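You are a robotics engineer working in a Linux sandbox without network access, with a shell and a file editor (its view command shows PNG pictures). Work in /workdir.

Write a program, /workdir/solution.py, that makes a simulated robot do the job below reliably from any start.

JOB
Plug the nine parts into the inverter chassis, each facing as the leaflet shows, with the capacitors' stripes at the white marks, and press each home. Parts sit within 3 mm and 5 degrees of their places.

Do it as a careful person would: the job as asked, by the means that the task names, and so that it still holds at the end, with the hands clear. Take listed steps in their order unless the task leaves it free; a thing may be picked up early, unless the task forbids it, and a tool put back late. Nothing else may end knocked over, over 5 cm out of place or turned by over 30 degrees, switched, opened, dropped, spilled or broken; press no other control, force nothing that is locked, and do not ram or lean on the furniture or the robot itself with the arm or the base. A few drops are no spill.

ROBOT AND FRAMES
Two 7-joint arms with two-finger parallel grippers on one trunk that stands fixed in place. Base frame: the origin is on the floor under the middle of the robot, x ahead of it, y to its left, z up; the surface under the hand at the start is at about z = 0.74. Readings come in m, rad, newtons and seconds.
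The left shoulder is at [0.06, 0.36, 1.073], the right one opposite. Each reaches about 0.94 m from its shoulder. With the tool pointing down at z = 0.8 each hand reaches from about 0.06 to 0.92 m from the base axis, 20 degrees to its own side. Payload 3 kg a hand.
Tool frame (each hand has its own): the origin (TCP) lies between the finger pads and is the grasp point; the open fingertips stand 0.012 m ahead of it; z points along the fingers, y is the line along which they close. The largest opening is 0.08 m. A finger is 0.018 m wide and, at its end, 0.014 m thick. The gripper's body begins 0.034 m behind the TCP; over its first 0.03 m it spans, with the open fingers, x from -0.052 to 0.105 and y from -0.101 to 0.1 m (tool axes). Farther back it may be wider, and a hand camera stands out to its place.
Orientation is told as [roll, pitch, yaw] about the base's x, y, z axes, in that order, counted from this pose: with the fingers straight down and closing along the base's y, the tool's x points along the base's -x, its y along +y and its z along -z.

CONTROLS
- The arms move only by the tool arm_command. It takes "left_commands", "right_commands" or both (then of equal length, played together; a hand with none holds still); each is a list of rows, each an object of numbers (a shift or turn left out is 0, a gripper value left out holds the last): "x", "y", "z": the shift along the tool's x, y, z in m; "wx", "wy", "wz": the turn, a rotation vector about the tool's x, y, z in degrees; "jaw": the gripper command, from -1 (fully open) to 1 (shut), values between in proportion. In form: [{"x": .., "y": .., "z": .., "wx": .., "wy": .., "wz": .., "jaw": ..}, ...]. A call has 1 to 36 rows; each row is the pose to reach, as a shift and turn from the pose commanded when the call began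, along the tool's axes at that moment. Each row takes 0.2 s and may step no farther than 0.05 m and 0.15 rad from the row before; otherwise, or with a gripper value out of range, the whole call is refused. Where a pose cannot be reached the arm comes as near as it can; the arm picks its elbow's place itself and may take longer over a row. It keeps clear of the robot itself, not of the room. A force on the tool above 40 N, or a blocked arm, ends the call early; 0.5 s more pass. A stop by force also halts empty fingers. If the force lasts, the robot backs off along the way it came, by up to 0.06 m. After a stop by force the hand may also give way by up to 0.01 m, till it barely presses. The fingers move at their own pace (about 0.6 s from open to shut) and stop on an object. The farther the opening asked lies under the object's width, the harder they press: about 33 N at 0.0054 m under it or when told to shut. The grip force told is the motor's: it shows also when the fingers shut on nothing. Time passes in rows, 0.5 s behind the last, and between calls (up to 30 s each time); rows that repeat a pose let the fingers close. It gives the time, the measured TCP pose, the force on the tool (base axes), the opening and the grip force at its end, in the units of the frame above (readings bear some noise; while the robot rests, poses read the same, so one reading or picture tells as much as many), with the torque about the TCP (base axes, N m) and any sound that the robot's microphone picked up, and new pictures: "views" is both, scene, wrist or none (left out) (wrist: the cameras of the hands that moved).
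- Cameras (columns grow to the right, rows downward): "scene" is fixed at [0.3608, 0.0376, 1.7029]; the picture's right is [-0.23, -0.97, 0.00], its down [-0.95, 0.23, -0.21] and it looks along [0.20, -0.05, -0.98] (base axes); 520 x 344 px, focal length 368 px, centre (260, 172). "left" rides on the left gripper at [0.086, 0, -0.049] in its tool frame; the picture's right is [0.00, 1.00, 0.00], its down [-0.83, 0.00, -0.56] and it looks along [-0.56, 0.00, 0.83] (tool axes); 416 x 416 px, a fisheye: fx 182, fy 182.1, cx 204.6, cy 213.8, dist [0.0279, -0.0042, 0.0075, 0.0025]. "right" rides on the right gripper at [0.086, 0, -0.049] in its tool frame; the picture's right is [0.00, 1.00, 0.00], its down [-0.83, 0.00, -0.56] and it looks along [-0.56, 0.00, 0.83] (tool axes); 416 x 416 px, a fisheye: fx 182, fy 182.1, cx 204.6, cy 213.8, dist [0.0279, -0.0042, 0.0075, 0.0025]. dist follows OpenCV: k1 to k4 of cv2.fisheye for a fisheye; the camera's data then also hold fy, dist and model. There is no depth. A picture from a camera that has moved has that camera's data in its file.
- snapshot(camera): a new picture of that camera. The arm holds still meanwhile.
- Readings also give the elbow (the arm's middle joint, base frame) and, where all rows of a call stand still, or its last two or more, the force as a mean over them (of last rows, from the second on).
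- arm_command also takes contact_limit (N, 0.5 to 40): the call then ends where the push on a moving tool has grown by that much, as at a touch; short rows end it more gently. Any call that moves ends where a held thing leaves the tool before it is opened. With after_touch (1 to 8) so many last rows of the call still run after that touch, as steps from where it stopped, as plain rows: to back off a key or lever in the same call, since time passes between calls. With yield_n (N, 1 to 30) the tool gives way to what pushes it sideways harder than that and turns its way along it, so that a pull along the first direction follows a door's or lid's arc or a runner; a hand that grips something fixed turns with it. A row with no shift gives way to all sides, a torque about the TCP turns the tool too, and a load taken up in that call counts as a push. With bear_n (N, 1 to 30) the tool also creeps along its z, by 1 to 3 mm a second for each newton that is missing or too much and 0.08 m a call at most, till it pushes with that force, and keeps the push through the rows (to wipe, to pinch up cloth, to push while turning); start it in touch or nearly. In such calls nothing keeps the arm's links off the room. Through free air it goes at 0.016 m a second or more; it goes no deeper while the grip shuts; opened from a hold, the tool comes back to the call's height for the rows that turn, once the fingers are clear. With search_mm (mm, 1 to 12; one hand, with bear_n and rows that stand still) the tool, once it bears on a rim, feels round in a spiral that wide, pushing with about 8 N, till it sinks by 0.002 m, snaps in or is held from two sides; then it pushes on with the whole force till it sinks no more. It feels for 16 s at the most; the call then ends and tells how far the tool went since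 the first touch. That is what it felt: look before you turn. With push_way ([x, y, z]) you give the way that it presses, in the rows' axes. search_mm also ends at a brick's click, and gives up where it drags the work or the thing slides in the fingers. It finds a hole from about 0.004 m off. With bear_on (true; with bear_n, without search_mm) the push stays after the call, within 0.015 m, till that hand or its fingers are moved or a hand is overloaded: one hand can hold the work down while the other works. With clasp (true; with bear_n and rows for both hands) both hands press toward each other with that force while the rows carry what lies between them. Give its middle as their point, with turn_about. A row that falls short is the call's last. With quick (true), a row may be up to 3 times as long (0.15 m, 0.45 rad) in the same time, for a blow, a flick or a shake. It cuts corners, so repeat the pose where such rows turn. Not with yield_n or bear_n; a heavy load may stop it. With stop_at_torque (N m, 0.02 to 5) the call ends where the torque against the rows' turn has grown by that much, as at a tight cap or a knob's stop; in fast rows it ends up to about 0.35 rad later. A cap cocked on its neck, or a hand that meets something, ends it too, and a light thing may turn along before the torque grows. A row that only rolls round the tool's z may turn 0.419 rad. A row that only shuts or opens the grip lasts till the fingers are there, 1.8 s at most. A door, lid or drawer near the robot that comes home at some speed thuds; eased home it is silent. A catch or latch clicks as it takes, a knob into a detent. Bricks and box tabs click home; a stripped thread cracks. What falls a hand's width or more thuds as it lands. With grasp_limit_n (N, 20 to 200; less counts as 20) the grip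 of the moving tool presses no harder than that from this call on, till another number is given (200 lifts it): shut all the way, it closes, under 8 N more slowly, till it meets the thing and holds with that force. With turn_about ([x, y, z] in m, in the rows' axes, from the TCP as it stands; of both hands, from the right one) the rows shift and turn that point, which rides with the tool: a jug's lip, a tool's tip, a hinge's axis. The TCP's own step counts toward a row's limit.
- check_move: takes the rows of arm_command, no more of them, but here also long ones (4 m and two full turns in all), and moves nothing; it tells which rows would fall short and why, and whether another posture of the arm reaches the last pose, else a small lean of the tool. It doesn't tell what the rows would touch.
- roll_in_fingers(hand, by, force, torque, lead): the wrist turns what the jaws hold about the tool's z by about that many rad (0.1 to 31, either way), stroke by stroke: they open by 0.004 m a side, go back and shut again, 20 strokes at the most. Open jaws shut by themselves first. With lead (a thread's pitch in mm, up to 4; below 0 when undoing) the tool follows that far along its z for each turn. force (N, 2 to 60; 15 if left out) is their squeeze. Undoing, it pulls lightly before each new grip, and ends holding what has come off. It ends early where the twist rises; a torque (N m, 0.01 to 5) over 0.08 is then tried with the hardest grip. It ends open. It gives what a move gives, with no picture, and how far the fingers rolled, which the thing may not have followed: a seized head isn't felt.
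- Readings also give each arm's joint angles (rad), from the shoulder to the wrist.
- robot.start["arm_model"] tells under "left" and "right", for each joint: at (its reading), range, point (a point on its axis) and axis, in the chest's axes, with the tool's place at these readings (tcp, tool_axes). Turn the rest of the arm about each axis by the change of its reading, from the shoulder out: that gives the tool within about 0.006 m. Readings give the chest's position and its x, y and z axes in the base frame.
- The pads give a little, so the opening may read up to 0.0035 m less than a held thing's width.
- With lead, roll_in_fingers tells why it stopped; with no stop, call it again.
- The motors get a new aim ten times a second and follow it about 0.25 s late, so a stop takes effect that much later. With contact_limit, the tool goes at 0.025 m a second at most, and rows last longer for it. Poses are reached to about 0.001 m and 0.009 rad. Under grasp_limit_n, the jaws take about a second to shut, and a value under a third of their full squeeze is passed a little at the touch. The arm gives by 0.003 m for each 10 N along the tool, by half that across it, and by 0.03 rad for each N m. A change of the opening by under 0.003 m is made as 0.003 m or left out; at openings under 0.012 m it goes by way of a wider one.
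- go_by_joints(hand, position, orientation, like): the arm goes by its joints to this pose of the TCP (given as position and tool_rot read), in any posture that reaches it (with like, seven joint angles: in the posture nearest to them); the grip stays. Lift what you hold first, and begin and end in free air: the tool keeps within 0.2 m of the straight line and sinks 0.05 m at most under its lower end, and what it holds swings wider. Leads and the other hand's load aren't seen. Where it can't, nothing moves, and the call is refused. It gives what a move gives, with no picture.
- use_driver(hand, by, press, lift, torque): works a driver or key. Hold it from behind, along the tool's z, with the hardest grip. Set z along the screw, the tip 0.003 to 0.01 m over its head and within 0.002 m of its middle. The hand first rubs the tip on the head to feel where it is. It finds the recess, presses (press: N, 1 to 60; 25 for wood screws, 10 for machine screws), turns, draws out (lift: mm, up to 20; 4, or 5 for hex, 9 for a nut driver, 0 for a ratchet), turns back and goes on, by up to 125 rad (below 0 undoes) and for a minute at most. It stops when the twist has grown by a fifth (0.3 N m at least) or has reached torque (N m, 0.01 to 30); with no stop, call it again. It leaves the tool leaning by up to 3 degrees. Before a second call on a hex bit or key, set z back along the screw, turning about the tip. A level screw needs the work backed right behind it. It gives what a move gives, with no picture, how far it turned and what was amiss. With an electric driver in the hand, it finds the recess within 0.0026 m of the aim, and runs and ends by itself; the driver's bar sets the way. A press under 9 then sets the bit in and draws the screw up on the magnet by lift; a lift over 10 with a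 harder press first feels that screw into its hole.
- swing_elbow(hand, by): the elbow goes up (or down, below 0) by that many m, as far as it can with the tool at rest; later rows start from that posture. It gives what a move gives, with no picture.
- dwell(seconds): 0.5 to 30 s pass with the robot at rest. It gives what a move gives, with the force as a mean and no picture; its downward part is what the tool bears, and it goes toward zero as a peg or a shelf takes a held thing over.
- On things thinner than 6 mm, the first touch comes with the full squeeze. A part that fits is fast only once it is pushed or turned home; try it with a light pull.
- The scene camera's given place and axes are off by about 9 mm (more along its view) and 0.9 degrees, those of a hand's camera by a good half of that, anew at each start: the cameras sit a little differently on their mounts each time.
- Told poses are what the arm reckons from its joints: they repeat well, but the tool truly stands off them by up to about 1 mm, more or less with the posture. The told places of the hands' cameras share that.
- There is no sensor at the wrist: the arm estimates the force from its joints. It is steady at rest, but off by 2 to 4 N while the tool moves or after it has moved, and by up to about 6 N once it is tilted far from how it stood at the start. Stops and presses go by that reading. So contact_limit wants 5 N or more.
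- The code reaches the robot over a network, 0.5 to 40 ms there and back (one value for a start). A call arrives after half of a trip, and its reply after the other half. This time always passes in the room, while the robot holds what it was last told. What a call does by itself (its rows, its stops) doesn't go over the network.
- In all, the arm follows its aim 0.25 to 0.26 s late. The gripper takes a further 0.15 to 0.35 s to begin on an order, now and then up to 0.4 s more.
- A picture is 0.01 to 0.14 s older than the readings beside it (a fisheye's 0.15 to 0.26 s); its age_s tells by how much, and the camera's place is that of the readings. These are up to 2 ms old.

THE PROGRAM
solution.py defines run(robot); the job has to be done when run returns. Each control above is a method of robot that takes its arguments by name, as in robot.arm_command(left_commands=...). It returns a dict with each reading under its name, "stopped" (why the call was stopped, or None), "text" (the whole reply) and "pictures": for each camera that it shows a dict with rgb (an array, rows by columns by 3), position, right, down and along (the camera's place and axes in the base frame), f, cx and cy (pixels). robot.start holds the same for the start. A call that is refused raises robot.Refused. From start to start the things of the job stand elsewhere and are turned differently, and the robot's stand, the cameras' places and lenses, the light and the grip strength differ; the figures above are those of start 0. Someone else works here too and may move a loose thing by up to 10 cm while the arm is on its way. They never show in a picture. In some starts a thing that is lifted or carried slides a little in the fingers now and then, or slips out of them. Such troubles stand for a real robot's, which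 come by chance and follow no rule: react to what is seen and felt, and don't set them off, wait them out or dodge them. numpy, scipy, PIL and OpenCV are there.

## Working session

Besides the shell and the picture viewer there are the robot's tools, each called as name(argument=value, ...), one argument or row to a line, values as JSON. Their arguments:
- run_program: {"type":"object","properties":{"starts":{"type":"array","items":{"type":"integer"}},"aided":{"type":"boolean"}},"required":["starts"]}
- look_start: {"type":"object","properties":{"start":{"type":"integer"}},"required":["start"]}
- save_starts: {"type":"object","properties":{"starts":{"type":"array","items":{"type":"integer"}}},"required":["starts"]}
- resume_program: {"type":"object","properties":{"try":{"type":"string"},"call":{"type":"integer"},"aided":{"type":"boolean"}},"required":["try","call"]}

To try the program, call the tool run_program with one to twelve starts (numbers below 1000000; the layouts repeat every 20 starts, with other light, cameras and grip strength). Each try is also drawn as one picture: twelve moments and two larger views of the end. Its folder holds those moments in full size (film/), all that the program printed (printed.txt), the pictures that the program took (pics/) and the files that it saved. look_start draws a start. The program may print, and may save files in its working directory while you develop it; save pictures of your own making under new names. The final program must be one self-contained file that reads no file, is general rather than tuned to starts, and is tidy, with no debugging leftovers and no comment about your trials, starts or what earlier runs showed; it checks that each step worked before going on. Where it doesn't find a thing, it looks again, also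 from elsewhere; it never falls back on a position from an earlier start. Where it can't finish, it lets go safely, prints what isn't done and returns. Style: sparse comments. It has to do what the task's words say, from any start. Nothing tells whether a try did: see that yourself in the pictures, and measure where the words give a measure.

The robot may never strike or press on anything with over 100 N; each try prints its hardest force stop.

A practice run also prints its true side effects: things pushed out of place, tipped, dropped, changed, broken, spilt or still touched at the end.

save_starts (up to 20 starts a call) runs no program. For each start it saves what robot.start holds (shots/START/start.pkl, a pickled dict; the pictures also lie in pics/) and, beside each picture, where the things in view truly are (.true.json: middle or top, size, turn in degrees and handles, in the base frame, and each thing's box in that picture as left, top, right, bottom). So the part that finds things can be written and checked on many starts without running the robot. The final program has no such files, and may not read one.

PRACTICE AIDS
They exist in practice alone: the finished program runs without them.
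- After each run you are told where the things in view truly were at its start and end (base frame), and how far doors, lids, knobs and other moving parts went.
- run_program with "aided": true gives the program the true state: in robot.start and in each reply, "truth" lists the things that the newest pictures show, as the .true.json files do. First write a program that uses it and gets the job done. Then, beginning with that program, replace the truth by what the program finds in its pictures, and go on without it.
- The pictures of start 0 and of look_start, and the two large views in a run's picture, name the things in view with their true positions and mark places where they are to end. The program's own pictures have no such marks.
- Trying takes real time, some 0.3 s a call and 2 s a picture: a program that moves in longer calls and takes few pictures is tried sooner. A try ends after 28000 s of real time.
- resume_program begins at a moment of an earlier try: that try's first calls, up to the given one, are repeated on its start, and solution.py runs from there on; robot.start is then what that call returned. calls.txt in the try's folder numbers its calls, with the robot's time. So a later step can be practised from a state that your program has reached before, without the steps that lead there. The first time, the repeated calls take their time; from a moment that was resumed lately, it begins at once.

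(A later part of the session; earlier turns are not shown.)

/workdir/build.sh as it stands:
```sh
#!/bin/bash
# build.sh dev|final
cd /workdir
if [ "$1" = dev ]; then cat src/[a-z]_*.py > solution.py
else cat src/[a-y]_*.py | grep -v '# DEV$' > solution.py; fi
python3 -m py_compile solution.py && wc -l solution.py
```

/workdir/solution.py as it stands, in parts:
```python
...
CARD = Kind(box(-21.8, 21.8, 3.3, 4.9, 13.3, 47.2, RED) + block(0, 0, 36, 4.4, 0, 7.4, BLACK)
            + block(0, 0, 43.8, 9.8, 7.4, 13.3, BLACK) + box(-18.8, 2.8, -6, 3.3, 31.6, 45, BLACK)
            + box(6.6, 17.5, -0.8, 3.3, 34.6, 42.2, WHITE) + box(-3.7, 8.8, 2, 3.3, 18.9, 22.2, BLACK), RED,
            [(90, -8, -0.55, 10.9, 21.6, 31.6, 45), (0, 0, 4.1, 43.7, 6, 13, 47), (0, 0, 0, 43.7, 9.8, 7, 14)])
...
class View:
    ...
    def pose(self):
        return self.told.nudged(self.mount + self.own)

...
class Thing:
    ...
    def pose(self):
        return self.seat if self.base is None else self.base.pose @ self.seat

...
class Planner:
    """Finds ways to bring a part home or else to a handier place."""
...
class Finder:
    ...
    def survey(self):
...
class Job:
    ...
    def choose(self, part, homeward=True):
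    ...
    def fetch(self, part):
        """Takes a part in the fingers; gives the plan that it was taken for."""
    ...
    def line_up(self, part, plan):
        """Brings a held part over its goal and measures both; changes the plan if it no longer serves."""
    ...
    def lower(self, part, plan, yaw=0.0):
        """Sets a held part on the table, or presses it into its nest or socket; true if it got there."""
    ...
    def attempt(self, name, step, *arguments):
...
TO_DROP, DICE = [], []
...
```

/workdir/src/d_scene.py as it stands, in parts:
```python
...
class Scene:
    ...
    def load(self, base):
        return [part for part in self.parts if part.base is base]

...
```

```bash
cd /workdir && cat src/g_hands.py src/h_job.py src/z_dev.py
```

```text
# ---------------------------------------------------------------- moving about and looking

class Hands:
    """Both arms, of which one works while the other rests."""

    def __init__(self, robot, scene):
        self.robot, self.scene = robot, scene
        self.arms = [Arm(robot, "left"), Arm(robot, "right")]

    def view(self, arm, reply):
        view = arm.view(reply["pictures"][arm.side])
        keep(view, arm, reply['pictures'][arm.side]['rgb'])  # DEV
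        return view.balance(self.scene.bodies())

    def look(self, arm):
        return self.view(arm, self.robot.snapshot(camera=arm.side))

    def headroom(self, arm, relief, places, turns, opening):
        """How far the hand and what it holds stay above everything at these poses."""
        gaps = [relief.clearance(places, turns, np.full(len(places), opening)), arm.wrist_gaps(relief, places, turns)]
        for part in self.scene.load(arm):
            points = part.seat(part.shape.skin(4 * MM)[0])
            gaps.append(relief.gaps(relief.wide, places[:, None] + points @ turns.transpose(0, 2, 1)))
        return np.min(gaps, axis=0)

    def above(self, arm, pose, opening, relief):
        """The pose drawn back, square to the fingers' closing line, till it is clear of everything."""
        way = unit(UP - pose.R[2, 1] * pose.R[:, 1])
        for _ in range(3):
            pose = pose.shifted(way * max(0.02 - self.headroom(arm, relief, pose.p[None], pose.R[None], opening)[0], 0))
        return pose

    def give_way(self, arm):
        for other in self.arms:
            if other is not arm and np.linalg.norm(other.pose.p - other.rest_pose.p) > 0.02:
                self.travel(other, other.rest_pose)

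    def travel(self, arm, goal, opening=None):
        """Goes up, across and down to the goal, or to as far above it as keeps the hand clear of everything."""
        if goal is not arm.rest_pose:
            self.give_way(arm)
        relief, start = self.scene.relief(*self.scene.load(arm)), arm.pose
        goal = self.above(arm, goal, opening or arm.width, relief)
        places, turns = arm.route(start, goal, 8 * MM, 0.07)
        level = max((places[:, 2] - self.headroom(arm, relief, places, turns, width)).max() + 0.018
                    for width in (arm.width, opening or arm.width))
        corners = [pose.shifted(UP * (level - pose.p[2])) for pose in (start, goal) if level > pose.p[2] + MM]
        arm.move(corners + [goal], opening)

    def circle_over(self, place, rolls=(-115, 0, 115), arm=None):
        """Pictures from several sides over a place, by the hand that holds something or else the nearer one."""
        arm = arm or min(self.arms, key=lambda a: (not self.scene.load(a), np.linalg.norm(place - a.shoulder)))
        offset = np.maximum(place, (0.3, -1, 0)) - arm.shoulder
        offset[:2] = unit(offset[:2]) * np.clip(np.linalg.norm(offset[:2]), 0.36, 0.74)
        views = []
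        for roll in rolls[::-1] if arm.roll > 0 else rolls:
            self.travel(arm, arm.facing(arm.shoulder + offset, roll), None if self.scene.load(arm) else WIDE_OPEN)
            views.append(self.look(arm))
        return views

    def withdraw(self, arm):
        """Notes a part that has fallen, lets go of anything caught by mistake and lifts the hand clear."""
        arm.call(self.robot.dwell, seconds=1.5)
        for part in self.scene.load(arm):
            if arm.width < part.width - 3 * MM:
                note("EVENT dropped", part.name, part.centre)  # DEV
                part.lose()
        if not self.scene.load(arm) and arm.width > 3 * MM and arm.reading("finger_force") > 10:
            arm.set_jaws(arm.width + 2 * SPARE)
        if arm.pose.p[2] < TABLE_TOP + 0.14:
            arm.move([arm.pose.shifted(0.04 * UP)], within=0.02)
        if arm.tangled:
            arm.untangle()


class Finder:
    """Finds the things, at first and after they have moved."""
    LOOKOUTS = [np.array([x, y, TABLE_TOP + 0.23]) for x in (0.38, 0.62) for y in (-0.5, -0.17, 0.17, 0.5)]

    def __init__(self, hands):
        self.hands, self.scene = hands, hands.scene
        self.album, self.leeway = [], 0.0

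    def search(self, thing, examine, views):
        """Looks for a thing in the views and then from one place after another."""
        thing.ruled_out = []
        if thing.known or views and examine(thing, views):
            return
        for spot in sorted(self.LOOKOUTS, key=lambda spot: np.linalg.norm(spot - thing.last_seen)):
            if examine(thing, self.hands.circle_over(spot)):
                return
        raise Trouble(f"the {thing.name} isn't in sight")

    def calibrate(self, arm):
        """Finds how the hand's camera sits on its mount, from views of the chassis; true if that worked."""
        scene, hands, chassis = self.scene, self.hands, self.scene.chassis
        views = hands.circle_over(chassis.pose.p + 0.10 * UP, (-135, -45, 45, 135), arm)
        hands.travel(arm, arm.facing(arm.pose.p - 0.025 * UP, 90 * np.sign(arm.roll)) @ Pose(R=about("y", 22)))
        views.append(hands.look(arm))
        chassis.lose()
        centres = [chassis.last_seen * (1, 1, 0) + BOARD_TOP * UP] + scene.base_seeds(chassis, views[1:4:2])[:1]
        chassis.put(best(scene.match_base(chassis, views[1:4:2], centre) for centre in centres)[1])
        if scene.calibrate(views):
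            self.album += views
            return True
        arm.mount[:] = 0
        return False

    def examine_chassis(self, chassis, views):
        for centre in self.scene.base_seeds(chassis, views):
            chassis.put(self.scene.match_base(chassis, views, centre)[1])
            if all(arm.mount.any() or self.calibrate(arm) or self.calibrate(arm) for arm in self.hands.arms):
                return True
            chassis.lose()
        return False

    def examine_base(self, base, views):
        """Looks closely at the likeliest places of the chassis or a tray; true if it is at one of them."""
        scene = self.scene
        for centre in scene.base_seeds(base, views):
            close = self.hands.circle_over(centre + 0.11 * UP)
            self.album += close
            rivals = [other for other in scene.bases if not other.known and other.colour == base.colour]
            _, pose, found = best(scene.match_base(other, close, centre) + (other,) for other in rivals)
            found.put(pose)
            if not scene.track_base(found, close):
                found.lose()
                continue
            for part in scene.load(found):
                note("nest", part.name, scene.presence(part, part.pose, close))  # DEV
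                if scene.presence(part, part.pose, close) < 0.2:
                    part.lose()
            if base.known:
                return True
        return False

    def sightings(self, part, views):
        """The poses at which the views may show a part, the likeliest first."""
        scene = self.scene
        centres = [part.last_seen] + scene.part_seeds(part, views)
        note("seeds", part.name, np.array(centres))  # DEV
        matches = sorted((scene.match_part(part, views, centre) for centre in centres), key=lambda match: -match[0])
        return [pose for _, pose in matches if scene.presence(part, pose, views) > 0.15]

    def examine_part(self, part, views):
        """Looks closely at the likeliest places of a part; true if it is at one of them."""
        poses, enough = self.sightings(part, views), len(part.ruled_out) + 5
        while poses and len(part.ruled_out) < enough:
            pose = poses.pop(0)
            centre = pose(part.shape.centre)
            if all(np.linalg.norm(centre - other) > 0.015 for other in part.ruled_out):
                part.put(pose)
                close = self.hands.circle_over(centre + 0.055 * UP)
                if self.scene.identify(part, close):
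                    note("found", part.name, part.centre, part.pose.yaw, part.pose.tilt)  # DEV
                    return True
                part.ruled_out.append(centre)
                poses = self.sightings(part, close)[:1] + poses
        return False

    def survey(self):
        scene = self.scene
        self.album = [self.hands.view(arm, self.hands.robot.start) for arm in self.hands.arms]
        self.search(scene.chassis, self.examine_chassis, self.album[:2])
        for tray in scene.trays:
            self.search(tray, self.examine_base, self.album[:2] + self.album[2::3])
        scene.map_clutter(self.album)
        for part in scene.parts:
            if not part.known:
                self.examine_part(part, self.album[:2] + self.album[-6:])

    def review(self, place, suspects):
        """Looks round a place again, closely at the suspect parts, and finds what has moved."""
        scene = self.scene
        views = self.hands.circle_over(np.r_[place[:2], TABLE_TOP + 0.16])
        near = [t for t in scene.bases + scene.parts if t.known and np.linalg.norm(t.centre[:2] - place[:2]) < 0.2]
        for base in scene.bases:
            if base in near and not scene.track_base(base, views):
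                base.lose()
        for base in scene.bases:
            self.search(base, self.examine_base, views)
        for part in scene.parts:
            if part in near and part.known and not part.held:
                seen = part in suspects and scene.track_part(part, views)
                if not seen and scene.presence(part, part.pose, views) < (0.3 if part in suspects else -0.4):
                    part.lose()
        for part in scene.parts:
            if not part.known and not any(other.held for other in scene.parts):
                self.examine_part(part, views)
        self.leeway = 0.15

    def check(self, thing, view):
        """Corrects the pose of a thing from one view, which may be less clear just after a review."""
        track = self.scene.track_part if isinstance(thing, Part) else self.scene.track_base
        if thing is not None and not track(thing, [view], self.leeway):
            raise Trouble(f"the {thing.name} isn't where it was")


# ---------------------------------------------------------------- the job

class Job:
    def __init__(self, robot):
        self.scene = Scene()
        self.hands = Hands(robot, self.scene)
        self.finder = Finder(self.hands)

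    def choose(self, part, homeward=True):
        for plan in itertools.islice(Planner(self.scene, self.hands.arms, part).plans(homeward), 24):
            pick, place = part.pose @ plan.grasp, plan.goal @ plan.grasp
            stations = [] if part.held else [pick.shifted(0.08 * UP), pick]
            self.hands.give_way(plan.arm)
            note("plan", part.name, plan.arm.side, plan.cost, plan.grasp.p, 180 - pick.tilt, 180 - place.tilt, plan.width * 1000, plan.opening * 1000, plan.base and plan.base.name, plan.goal.p, plan.goal.tilt)  # DEV
            if plan.arm.can_follow(stations + [pick.shifted(0.08 * UP), place.shifted(0.07 * UP), place]):
                return plan
        raise Trouble("there is no way to take it and bring it on")

    def fetch(self, part):
        """Takes a part in the fingers; gives the plan that it was taken for."""
        hands = self.hands
        for _ in range(3):
            plan, before = self.choose(part), part.pose
            arm = plan.arm
            hands.travel(arm, part.pose @ plan.grasp, plan.opening)
            view = hands.look(arm)
            part.failed_grasps.append(plan.grasp)
            self.finder.check(part.base, view)
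            self.finder.check(part, view)
            if part.pose.is_near(before, 3.5 * MM, 6):
                break
            part.failed_grasps.pop()
        target = part.pose @ plan.grasp
        arm.move([hands.above(arm, target, arm.width, self.scene.relief()), target], within=1.2 * MM, contact_limit=12)
        arm.set_jaws(0)
        note("grip", arm.width * 1000, target.twist_to(arm.pose), arm.reading("wrist_force"))  # DEV
        if abs(arm.width + 0.5 * MM - plan.width) > 2 * MM:
            raise Trouble("the fingers didn't close on it as planned")
        part.base, part.seat = arm, plan.grasp.nudged(target.twist_to(arm.pose) * (1, 0, 1, 0, 1, 0)).inverse()
        part.width, part.undisturbed = arm.width, False
        return plan

    def line_up(self, part, plan):
        """Brings a held part over its goal and measures both; changes the plan if it no longer serves."""
        scene, arm = self.scene, part.base
        for _ in range(4):
            before = plan.goal @ part.seat.inverse()
            sabotage(self, part, before)  # DEV
            self.hands.travel(arm, before)
            view = self.hands.look(arm)
            if abs(arm.width - part.width) > 3 * MM:
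                raise Trouble("it has left its place in the fingers")
            self.finder.check(plan.base, view)
            scene.track_held(part, view)
            if not plan.is_clear(part.seat.inverse(), scene.relief(part), -0.5 * MM):
                plan = self.choose(part)
            if before.is_near(plan.goal @ part.seat.inverse(), 4 * MM, 5):
                break
        return plan

    def is_sunk(self, part, plan):
        return abs(plan.goal.local(part.pose.p)[2]) < 1.5 * MM

    def lower(self, part, plan, yaw=0.0):
        """Sets a held part on the table, or presses it into its nest or socket; true if it got there."""
        arm, aim = part.base, plan.goal @ flat(0, 0, 0, yaw) @ part.seat.inverse()
        arm.move([aim.shifted(15 * MM * UP)], within=MM, contact_limit=12)
        if plan.base is None:
            arm.follow([aim], contact_limit=8)
            return True
        snapped = arm.press(30 if plan.base is self.scene.chassis else 9, search_mm=4)
        note("plug", part.name, snapped, plan.goal.twist_to(part.pose))  # DEV
        return snapped if plan.base is self.scene.chassis else self.is_sunk(part, plan)

    def reseat(self, part, plan):
        """Squares up a held part that already stands in its socket and presses it; true if it is home."""
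        arm = part.base
        arm.follow([Pose(part.pose.p, plan.goal.R) @ part.seat.inverse()], contact_limit=12)
        part.reseats += part.pressed
        return arm.press(30, search_mm=2) or part.pressed

    def release(self, part, plan):
        """Lets go, lifts the hand and looks whether the part stays as it was put."""
        scene, arm = self.scene, part.base
        part.put(part.pose if plan.base is None else plan.goal, plan.base)
        part.pressed = plan.base is scene.chassis
        part.failed_grasps, self.finder.leeway = [], 0.0
        arm.set_jaws(plan.opening)
        arm.move([self.hands.above(arm, arm.pose, arm.width, scene.relief())])
        view = self.hands.look(arm)
        self.finder.check(plan.base, view)
        self.finder.check(part, view)

    def deliver(self, part, plan):
        if plan.base is self.scene.chassis and plan.goal.is_near(part.pose, 9 * MM, 12) and self.reseat(part, plan):
            return self.release(part, plan)
        part.pressed, silent = False, 0
        for yaw in (0, 0, 3.5, -3.5):
            plan = self.line_up(part, plan)
            if self.lower(part, plan, yaw):
                return self.release(part, plan)
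            silent += self.is_sunk(part, plan)
            if silent > 1 and part.kind.marks:
                part.seat = part.seat @ HALF_TURN
                raise Trouble("it goes in without a snap, so it seems to be the wrong way round")
        return self.set_down(part)

    def set_down(self, part):
        plan = self.line_up(part, self.choose(part, homeward=False))
        if not self.lower(part, plan):
            raise Trouble("it doesn't go back in its nest")
        self.release(part, plan)

    def is_home(self, part):
        return (part.pressed and part.known and part.base is self.scene.chassis
                and part.socket.is_near(part.seat, 3 * MM, 5 if part.reseats else 3.5))

    def regroup(self, part):
        """After a mishap: gets the hands clear and looks at how things stand."""
        place = part.centre if part.known else self.scene.chassis.pose.p if self.scene.chassis.known else part.last_seen
        for arm in self.hands.arms:
            self.hands.withdraw(arm)
        self.finder.review(place, [part])

    def attempt(self, name, step, *arguments):
        try:
            step(*arguments)
        except Trouble as trouble:
            print(f"{name}: {trouble}")
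            note("TROUBLE", name, trouble)  # DEV
            return False
        return True

    def advance(self, part):
        """Brings a part one step on: home if it can, else to a handier place."""
        for other in self.scene.parts:
            if other.held and other is not part:
                self.set_down(other)
        self.finder.search(part, self.finder.examine_part, [])
        self.deliver(part, self.choose(part) if part.held else self.fetch(part))

    def install(self, part):
        orderly = True
        for _ in range(14):
            if not orderly:
                orderly = self.attempt(part.name, self.regroup, part)
            elif self.is_home(part) or part.pressed and part.reseats > 1:
                return
            else:
                orderly = self.attempt(part.name, self.advance, part)

    def work(self):
        self.finder.survey()
        for _ in range(3):
            for part in self.scene.parts:
                self.install(part)
            self.attempt("last look", self.finder.review, self.scene.chassis.pose.p, self.scene.parts)
            if all(map(self.is_home, self.scene.parts)):
                return

    def clear_away(self, arm):
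        self.hands.withdraw(arm)
        for part in self.scene.load(arm):
            self.set_down(part)
        self.hands.travel(arm, arm.rest_pose)

    def finish(self):
        for arm in self.hands.arms:
            any(self.attempt(f"{arm.side} hand", self.clear_away, arm) for _ in range(3))
        missing = [part.name for part in self.scene.parts if not self.is_home(part)]
        print("Not done: " + ", ".join(missing) if missing else "All nine parts are home.")


def run(robot):
    job = Job(robot)
    job.attempt("job", job.work)
    job.finish()


import pickle, time
KEPT, NOTES = [], []


def fmt(x):
    if isinstance(x, np.ndarray):
        if x.shape == (6,) and abs(x[:3]).max() < 0.2:
            return "[%.1f %.1f %.1f | %.2f %.2f %.2f]" % (*(x[:3] * 1000), *np.degrees(x[3:]))
        return str(np.round(x, 4).tolist())
    if isinstance(x, (float, np.floating)):
        return "%.2f" % x
    return str(x)


def note(*what):
    NOTES.append("%6.1f v%d " % (time.process_time(), len(KEPT) - 1) + " ".join(fmt(x) for x in what))
    if "QUIET" not in globals():
        with open("notes.txt", "a") as f:
            f.write(NOTES[-1] + "\n")


def keep(view, arm, rgb):
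    KEPT.append(dict(side=arm.side, rgb=rgb, position=view.told.p,
                     right=view.told.R[:, 0], down=view.told.R[:, 1], along=view.told.R[:, 2], f=view.focal[0],
                     fy=view.focal[1], cx=view.middle[0], cy=view.middle[1], dist=view.bend, width=arm.width,
                     tool=(arm.pose.p, arm.pose.R), joints=arm.reading("joint angles"), t=arm.reply.get("t"),
                     state=state_of(JOBS[-1])))


def state_of(job):
    return {t.name: (getattr(t.base, "name", getattr(t.base, "side", None)), t.seat and (t.seat.p, t.seat.R))
            for t in [job.scene.chassis] + job.scene.trays + job.scene.parts}


def dump(job):
    pickle.dump(dict(views=KEPT, mounts={a.side: a.mount for a in job.hands.arms}, state=state_of(job),
                     clutter=job.scene.clutter), open("log.pkl", "wb"))


JOBS = []
_init = Job.__init__


def _new_init(self, robot):
    JOBS.append(self)
    _init(self, robot)


Job.__init__ = _new_init

DROPS = 3
DROP_NAMES = None
_run = run
TO_DROP, DICE = [], []


def sabotage(job, part, goal):
    if part.name not in TO_DROP:
        return
    TO_DROP.remove(part.name)
    arm, dice = part.base, DICE[0]
    share = dice.choice([0, dice.random(), dice.random(), 1])
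    places, turns = arm.route(arm.pose, goal, 5 * MM, 0.05)
    k = min(int(share * len(places)), len(places) - 1)
    relief = job.scene.relief(part)
    level = (places[:, 2] - job.hands.headroom(arm, relief, places, turns, arm.width)).max() + 0.018
    job.hands.travel(arm, Pose(np.r_[places[k, :2], level], turns[k]))
    note("EVENT sabotage", part.name, share, part.centre)
    ahead = min(k + 12, len(places) - 1)
    rows = arm.rows([Pose(np.r_[places[j, :2], level], turns[j]) for j in np.linspace(k, ahead, 7).astype(int)[1:]])
    rows[0]["jaw"] = jaw_for(arm.width + 6 * MM)
    arm.command(rows)
    arm.set_jaws(0)
    raise Trouble("sabotage")


def run(robot):
    DICE.append(np.random.default_rng(int(np.sum(robot.start["pictures"]["left"]["rgb"])) + 1))
    TO_DROP.extend(DROP_NAMES or DICE[0].choice([row[0] for row in LEAFLET], DROPS, replace=False))
    try:
        _run(robot)
    finally:
        note("end", robot.snapshot(camera="scene").get("t"))
        dump(JOBS[-1])
```

```bash
cd /workdir && sed -n '/^def _work/,$p' solution.py; cat runs/018_start64/calls.txt | tail -30 | cut -c1-250
```

```text
def _work(self):
    TO_DROP.clear()
    self.finder.survey()
    for part in (self.scene.parts[4], self.scene.parts[5]):
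        for n in range(3):
            plan = self.fetch(part)
            spot = free_spots(self.scene.relief(part), part.pose.p)[n % 2]
            plan.base, plan.seat = None, flat(*spot, part.pose.yaw + 10)
            plan = self.line_up(part, plan)
            self.lower(part, plan)
            ok = self.attempt(part.name, self.release, part, plan)
            print(part.name, ok, part.pose.tilt)
            if not ok:
                break


Job.work = _work
38 105.4 s arm_command
39 106.9 s arm_command
40 110.4 s arm_command
41 110.4 s snapshot
42 115.1 s arm_command
43 115.1 s snapshot
44 120.3 s arm_command
45 120.3 s snapshot
46 122.6 s check_move
47 127.0 s arm_command
48 127.0 s snapshot
49 130.3 s arm_command
50 131.4 s arm_command
51 134.3 s arm_command
52 136.3 s dwell
53 137.6 s arm_command
54 139.0 s arm_command
55 145.4 s go_by_joints
56 145.5 s check_move
57 150.7 s arm_command
58 150.7 s snapshot
59 152.5 s arm_command
60 155.7 s arm_command
61 156.9 s arm_command
62 158.2 s arm_command
63 158.2 s snapshot
64 163.2 s arm_command
65 165.2 s dwell
66 166.3 s arm_command
67 166.3 s snapshot
```

```bash
cd /workdir && cat stuck.py dev.py brief.py ov.py vs.py; ls runs | tail -40
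```

```text
# stuck.py OUT RUN:part ... closest view of the part where it lay at the end (or at view k)
exec(open('/workdir/dev.py').read())
ims=[]
for a in sys.argv[2:]:
    r,name,*kk=a.split(':'); L=load_run(r); st=L['views'][int(kk[0])]['state'] if kk else L['state']; sc=scene_of(st,(np.zeros(3),np.eye(3)),L); name=[n for n in sc.T if name in n][0]; t=sc.T[name]
    ks=[k for k,c in enumerate(L['views']) if c['state'][name][1] is not None and c['state'][name][0] not in('left','right') and scene_of(c['state'],c['tool']).T[name].known and np.linalg.norm(scene_of(c['state'],c['tool']).T[name].centre-t.centre)<0.008 and (not kk or k<=int(kk[0])+3)]
    k=min(ks,key=lambda k:np.linalg.norm(L["views"][k]["position"]-t.centre)+max(0,.8-unit(t.centre-L["views"][k]["position"])@L["views"][k]["along"])); v=view_of(L,k)
    print(a,k,'centre',t.centre.round(3),'base',getattr(t.base,'name',None),'axes z',t.pose.R[2].round(2),'n',len(all_grasps(t.kind).clear_at(t.pose,sc.relief(t))))
    im=overlay(v,t.shape,t.pose,sc.bodies(t),400,2.6); cv2.putText(im,a[4:],(4,16),0,.5,(255,255,0),1); ims.append(im)
sheet('/workdir/v/'+sys.argv[1]+'.png',ims,4)
import glob,pickle,json,time,os,sys
exec(''.join(open(f).read() for f in sorted(glob.glob('/workdir/src/[a-z]_*.py'))))
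from lib import save
def truth_of(n):
    T={}
    for c in('scene','left','right'):
        for t in json.load(open(f'/workdir/shots/{n}/pics/000_{c}.true.json'))['things']: T[(t['name'],tuple(t['centre']))]=t
    return list(T.values())
def overlay(v,sh,pose,others,size=350,pad=1.15,gamma=.7):
    e=Edges(v,sh,pose,others,1.5); px=v.project(pose(e.points)); al=v.project(pose(sh.corners)); c=(al.min(0)+al.max(0))/2; h=np.ptp(al,axis=0).max()/2*pad; s=size/2/h
    M=np.array([[s,0,size/2-s*c[0]],[0,s,size/2-s*c[1]]]); im=cv2.warpAffine(v.rgb,M,(size,size),flags=cv2.INTER_CUBIC)
    im=np.clip(255*(np.maximum(im,0)/np.percentile(im,99.5))**gamma,0,255).astype(np.uint8)
    for p in px@M[:,:2].T+M[:,2]: cv2.circle(im,(int(round(p[0])),int(round(p[1]))),1 if size>500 else 0,(0,255,255),-1)
    return im
def sheet(path,ims,cols):
    ims=list(ims)
    while len(ims)%cols: ims.append(np.zeros_like(ims[0]))
    save(path,np.vstack([np.hstack(ims[r:r+cols]) for r in range(0,len(ims),cols)]))
wrap=lambda a:(a+180)%360-180
QUIET=True
def load_run(name):
    d=glob.glob(f'/workdir/runs/{name}*')[0]; L=pickle.load(open(d+'/log.pkl','rb')); L['dir']=d; return L
def scene_of(state,tool=None,L=None):
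    sc=Scene(); T={t.name:t for t in [sc.chassis]+sc.trays+sc.parts}
    for n,(b,seat) in state.items():
        T[n].seat=seat and Pose(*seat); T[n].base=T.get(b)
        if b in('left','right'): T[n].seat=Pose(*tool)@T[n].seat
    if L is not None: sc.clutter=L['clutter']
    sc.T=T; return sc
def view_of(L,k,sc=None):
    c=L['views'][k]; v=View(c,L['mounts'][c['side']].copy(),(Shape(fingers(c['width'],1.5)+PALM),Pose(*c['tool'])))
    return v.balance((sc or scene_of(c['state'],c['tool'])).bodies())
import sys,glob,re
for r in sys.argv[1:]:
    for d in sorted(glob.glob(f'/workdir/runs/{r}*')):
        try: lines=open(d+'/notes.txt').read().splitlines()
        except Exception as e: print(e); continue
        print('==',d.split('/')[-1],lines[-1][7:40])
        for l in lines:
            w=l.split(); k=w[2]; show=False
            nums=[float(x) for x in re.findall(r'-?\d+\.\d+',' '.join(w[3:]))]
            if k in('TROUBLE','refused','found','EVENT'): show=True
            elif k=='calibrate': show=nums[0]<0.55
            elif k=='miss': show=max(map(abs,nums[:3]))>2.5 or max(map(abs,nums[3:]))>1.5
            elif k=='check': show='every row' not in l
            elif k=='plan': show=' chassis ' not in l or nums[0]>7
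            elif k=='press': show='snap' not in l
            elif k=='plug': show='True' not in l or max(map(abs,nums[:3]))>2.2 or max(map(abs,nums[3:6]))>2.5
            elif k=='nest': show=-0.6<nums[0]<0.5
            elif k=='held': show=nums[0]<0.5 or max(map(abs,nums[1:4]))>2 or max(map(abs,nums[4:7]))>3.5
            elif k=='track':
                if 'chassis' in l or 'tray' in l: show=nums[0]<0.54 or nums[1]<0.3 or (max(map(abs,nums[2:5]))>3.2)
                else: show=nums[0]<0.6 or nums[0]+nums[1]<1.0 or max(map(abs,nums[2:5]))>2.2 or max(map(abs,nums[5:8]))>3
            if show: print(l[7:190])
# ov.py OUT RUN:view:part ... overlays with the state before and after that view
exec(open('/workdir/dev.py').read())
ims=[]
for a in sys.argv[2:]:
    r,k,name=a.split(':'); k=int(k); L=load_run(r); c=L['views'][k]
    sc=scene_of(c['state'],c['tool']); v=view_of(L,k,sc); name=[n for n in sc.T if name in n][0]; t=sc.T[name]
    if c['state'][name][0] in('left','right'):
        t.base=type('A',(Arm,),{'pose':Pose(*c['tool']),'__init__':lambda s:None})(); t.seat=Pose(*c['state'][name][1])
    ims.append(overlay(v,t.shape,t.pose,sc.bodies(t),400,1.5))
    if t in sc.bases: sc.track_base(t,[v],1)
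    elif t.held: sc.track_held(t,v)
    else:
        if t.base is not None: sc.track_base(t.base,[v],1)
        t.undisturbed=t.base is t.holder and t.nest.is_near(t.seat,3*MM,5); sc.track_part(t,[v],1)
    print(NOTES[-1][7:]); ims.append(overlay(v,t.shape,t.pose,sc.bodies(t),400,1.5))
sheet('/workdir/v/'+sys.argv[1]+'.png',ims,4 if len(ims)>2 else 2)
# vs.py OUT RUN k k k ... plain views
exec(open('/workdir/dev.py').read())
L=load_run(sys.argv[2]); ims=[]
for k in map(int,sys.argv[3:]):
    im=np.array(L['views'][k]['rgb']).copy(); cv2.putText(im,f"v{k} t{L['views'][k]['t']}",(4,16),0,.5,(255,255,0),1); ims.append(im)
sheet('/workdir/v/'+sys.argv[1]+'.png',ims,4)
010_start13
011_start21
011_start23
011_start24
011_start31
012_start13
013_start13
014_start41
014_start43
015_start40
015_start42
015_start45
015_start46
015_start47
015_start48
015_start49
015_start50
015_start52
015_start54
015_start55
015_start56
016_start64
016_start71
016_start73
016_start77
016_start78
016_start79
017_start60
017_start61
017_start62
017_start63
017_start65
017_start66
017_start67
017_start68
017_start69
017_start70
017_start72
017_start74
018_start64
```

```bash
cd /workdir && ./build.sh dev && cat >> solution.py <<'EOF'


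def _work(self):
    TO_DROP.clear()
    self.finder.survey()
    CARD.steady[:] = [np.eye(3)]
    Planner.to_nest = lambda self: []
    for part in (self.scene.parts[4], self.scene.parts[5]):
        for n in range(3):
            self.fetch(part)
            plan = self.line_up(part, self.choose(part, homeward=False))
            self.lower(part, plan)
            ok = self.attempt(part.name, self.release, part, plan)
            print(part.name, ok, part.pose.tilt)
            if not ok:
                break


Job.work = _work
EOF
```

```text
1792 solution.py
```

run_program(
  starts=[64],
)

```text
start 64: the program ran to its end; ended at 197 s after 103 calls; force stops 0; side effects: none; picture: runs/019_start64/film.png
truly, at the start (base frame, m): inverter chassis middle [0.53, 0.144, 0.768], turned 13.0 degrees; link capacitor middle [0.637, 0.43, 0.772], turned -82.0 degrees; link capacitor middle [0.648, 0.355, 0.772], turned -82.0 degrees; green terminal block middle [0.581, 0.433, 0.759], turned 173.0 degrees; cartridge fuse middle [0.551, 0.35, 0.76], turned -82.0 degrees; yellow relay middle [0.642, -0.063, 0.767], turned -91.0 degrees; orange terminal block middle [0.64, -0.143, 0.761], turned -91.0 degrees; driver card middle [0.582, -0.061, 0.77], turned -91.0 degrees; driver card middle [0.58, -0.141, 0.77], turned -91.0 degrees; control module middle [0.521, -0.1, 0.759], turned -91.0 degrees; module tray middle [0.581, -0.101, 0.747], turned -91.0 degrees; capacitor tray middle [0.593, 0.386, 0.749], turned -82.0 degrees; yellow banana plug middle [0.772, -0.156, 0.751], turned -90.0 degrees; yellow banana plug middle [0.772, -0.116, 0.751], turned -90.0 degrees; blue banana plug middle [0.772, -0.192, 0.751], turned -90.0 degrees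; blue banana plug middle [0.772, -0.232, 0.751], turned -90.0 degrees
truly, at the end (base frame, m): inverter chassis middle [0.53, 0.144, 0.768], turned 13.0 degrees; link capacitor middle [0.637, 0.43, 0.772], turned -82.0 degrees; link capacitor middle [0.648, 0.355, 0.772], turned -82.0 degrees; cartridge fuse middle [0.551, 0.35, 0.76], turned -82.0 degrees; yellow relay middle [0.643, -0.063, 0.767], turned -91.0 degrees; orange terminal block middle [0.641, -0.143, 0.761], turned -91.0 degrees; driver card middle [0.357, -0.054, 0.763], turned -90.0 degrees; driver card middle [0.395, -0.286, 0.746], turned -89.0 degrees; control module middle [0.522, -0.1, 0.759], turned -91.0 degrees; capacitor tray middle [0.593, 0.386, 0.749], turned -82.0 degrees
first driver card True 0.799789068061397
first driver card True 0.5697987215442774
first driver card True 0.576828522989422
second driver card: the second driver card isn't where it was
second driver card False 0.10698797762541326
Not done: fuse, green terminal block, orange terminal block, control module, first driver card, second driver card, relay, first capacitor, second capacitor
```

```bash
cd /workdir && sed -n '/found green/,$p' runs/019_start64/notes.txt | cut -c1-200; python3 - <<'EOF'
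import pickle
L=pickle.load(open('/workdir/runs/019_start64/log.pkl','rb')); print(len(L['views']))
EOF
OMP_NUM_THREADS=1 python3 vs.py a 019 22 23 25 26 29 30 31 32
```

```text
  16.5 v20 found green terminal block [0.5825, 0.4329, 0.7603] 173.20 1.23
  17.9 v20 plan first driver card left 2.56 [-0.002, -0.0006, 0.042] 0.08 0.05 10.90 20.90 chassis [0.5378, 0.1444, 0.7814] 0.05
  17.9 v20 check 10 every row is in reach
  18.1 v21 track module tray 0.78 1.00 [0.7 0.5 0.9 | 0.17 -0.04 -0.23] 
  18.3 v21 track first driver card 0.65 0.23 [-0.8 -0.1 -0.1 | -0.05 -0.09 0.10] 
  18.4 v21 grip 10.50 [-0.2 0.2 -0.3 | 0.28 0.13 0.06] [1.1, -1.7, 1.1]
  18.5 v21 plan first driver card left 8.01 [-0.0018, -0.0006, 0.0423] 0.17 0.13 10.50 20.50 None [0.3586, -0.054, 0.74] 0.00
  18.6 v21 check 3 every row is in reach
  18.8 v22 held first driver card 0.78 [0.0 0.8 -0.6 | 0.23 -0.75 0.45] 0.78 [0.0 0.8 -0.6 | 0.23 -0.75 0.45] [0.78, 0.7, 0.36, 0.35, 0.23, 0.7]
  19.0 v23 track first driver card 0.72 0.89 [-0.0 0.2 -0.1 | 0.00 -1.01 0.34] 
  20.7 v23 plan first driver card left 2.40 [-0.002, -0.0006, 0.042] 0.80 0.05 10.90 20.90 chassis [0.5378, 0.1444, 0.7814] 0.05
  20.7 v23 check 8 every row is in reach
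  21.0 v24 track first driver card 0.76 0.92 [0.1 0.1 -0.1 | -0.12 -0.00 0.16] 
  21.0 v24 grip 10.60 [-0.5 0.1 0.1 | -0.18 0.11 0.05] [0.2, 1.2, 1.6]
  21.2 v24 plan first driver card left 7.61 [-0.0015, -0.0006, 0.0419] 0.69 0.11 10.60 20.60 None [0.3586, -0.054, 0.74] 0.00
  21.2 v24 check 3 every row is in reach
  21.5 v25 held first driver card 0.75 [0.1 1.1 0.1 | 0.63 -0.16 0.18] 0.75 [0.1 1.1 0.1 | 0.63 -0.16 0.18] [0.75, 0.68, 0.32, 0.29, 0.32, 0.44]
  21.7 v26 track first driver card 0.75 0.91 [0.1 -0.3 -0.1 | -0.30 -0.29 0.02] 
  23.3 v26 plan first driver card left 2.40 [-0.002, -0.0006, 0.042] 0.57 0.05 10.90 20.90 chassis [0.5378, 0.1444, 0.7814] 0.05
  23.3 v26 check 8 every row is in reach
  23.5 v27 track first driver card 0.77 0.94 [0.2 -0.1 -0.1 | -0.01 -0.40 0.18] 
  23.5 v27 grip 10.60 [0.5 -0.4 0.7 | 0.09 -0.01 0.01] [0.1, -0.7, 1.6]
  23.7 v27 plan first driver card left 7.61 [-0.0025, -0.0006, 0.0413] 0.97 0.01 10.60 20.60 None [0.3586, -0.054, 0.74] 0.00
  23.7 v27 check 3 every row is in reach
  24.0 v28 held first driver card 0.76 [-0.1 0.4 0.1 | 0.58 0.02 -0.01] 0.76 [-0.1 0.4 0.1 | 0.58 0.02 -0.01] [0.76, 0.69, 0.41, 0.35, 0.29, 0.48]
  24.2 v29 track first driver card 0.72 0.91 [-0.8 -0.2 -0.2 | -0.19 -0.44 -0.19] 
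  25.8 v29 plan second driver card left 2.79 [-0.0023, -0.0006, 0.042] 5.04 5.04 10.90 20.90 chassis [0.6021, 0.1594, 0.7814] 0.05
  25.8 v29 check 8 every row is in reach
  26.1 v30 track module tray 0.85 1.00 [-0.7 0.8 1.0 | 0.32 -0.02 -0.12] 
  26.3 v30 track second driver card 0.73 0.26 [0.1 -0.0 0.0 | -0.23 -0.16 0.40] 
  26.3 v30 grip 10.50 [0.0 0.2 -0.5 | 0.32 0.08 -0.00] [2.4, 2.4, -0.1]
  26.5 v30 plan second driver card left 8.68 [-0.0023, -0.0006, 0.0425] 5.10 4.92 10.50 20.50 None [0.3706, -0.286, 0.74] 0.00
  26.5 v30 check 3 every row is in reach
  26.8 v31 held second driver card 0.78 [0.3 0.9 -0.4 | 0.53 -0.93 0.16] 0.78 [0.3 0.9 -0.4 | 0.53 -0.93 0.16] [0.78, 0.7, 0.42, 0.4, 0.2, 0.48]
  27.0 v32 track second driver card 0.24 0.28 [-15.5 7.5 -0.0 | 0.17 -0.84 0.34] other
  27.0 v32 TROUBLE second driver card the second driver card isn't where it was
  27.1 v32 end None
33
```

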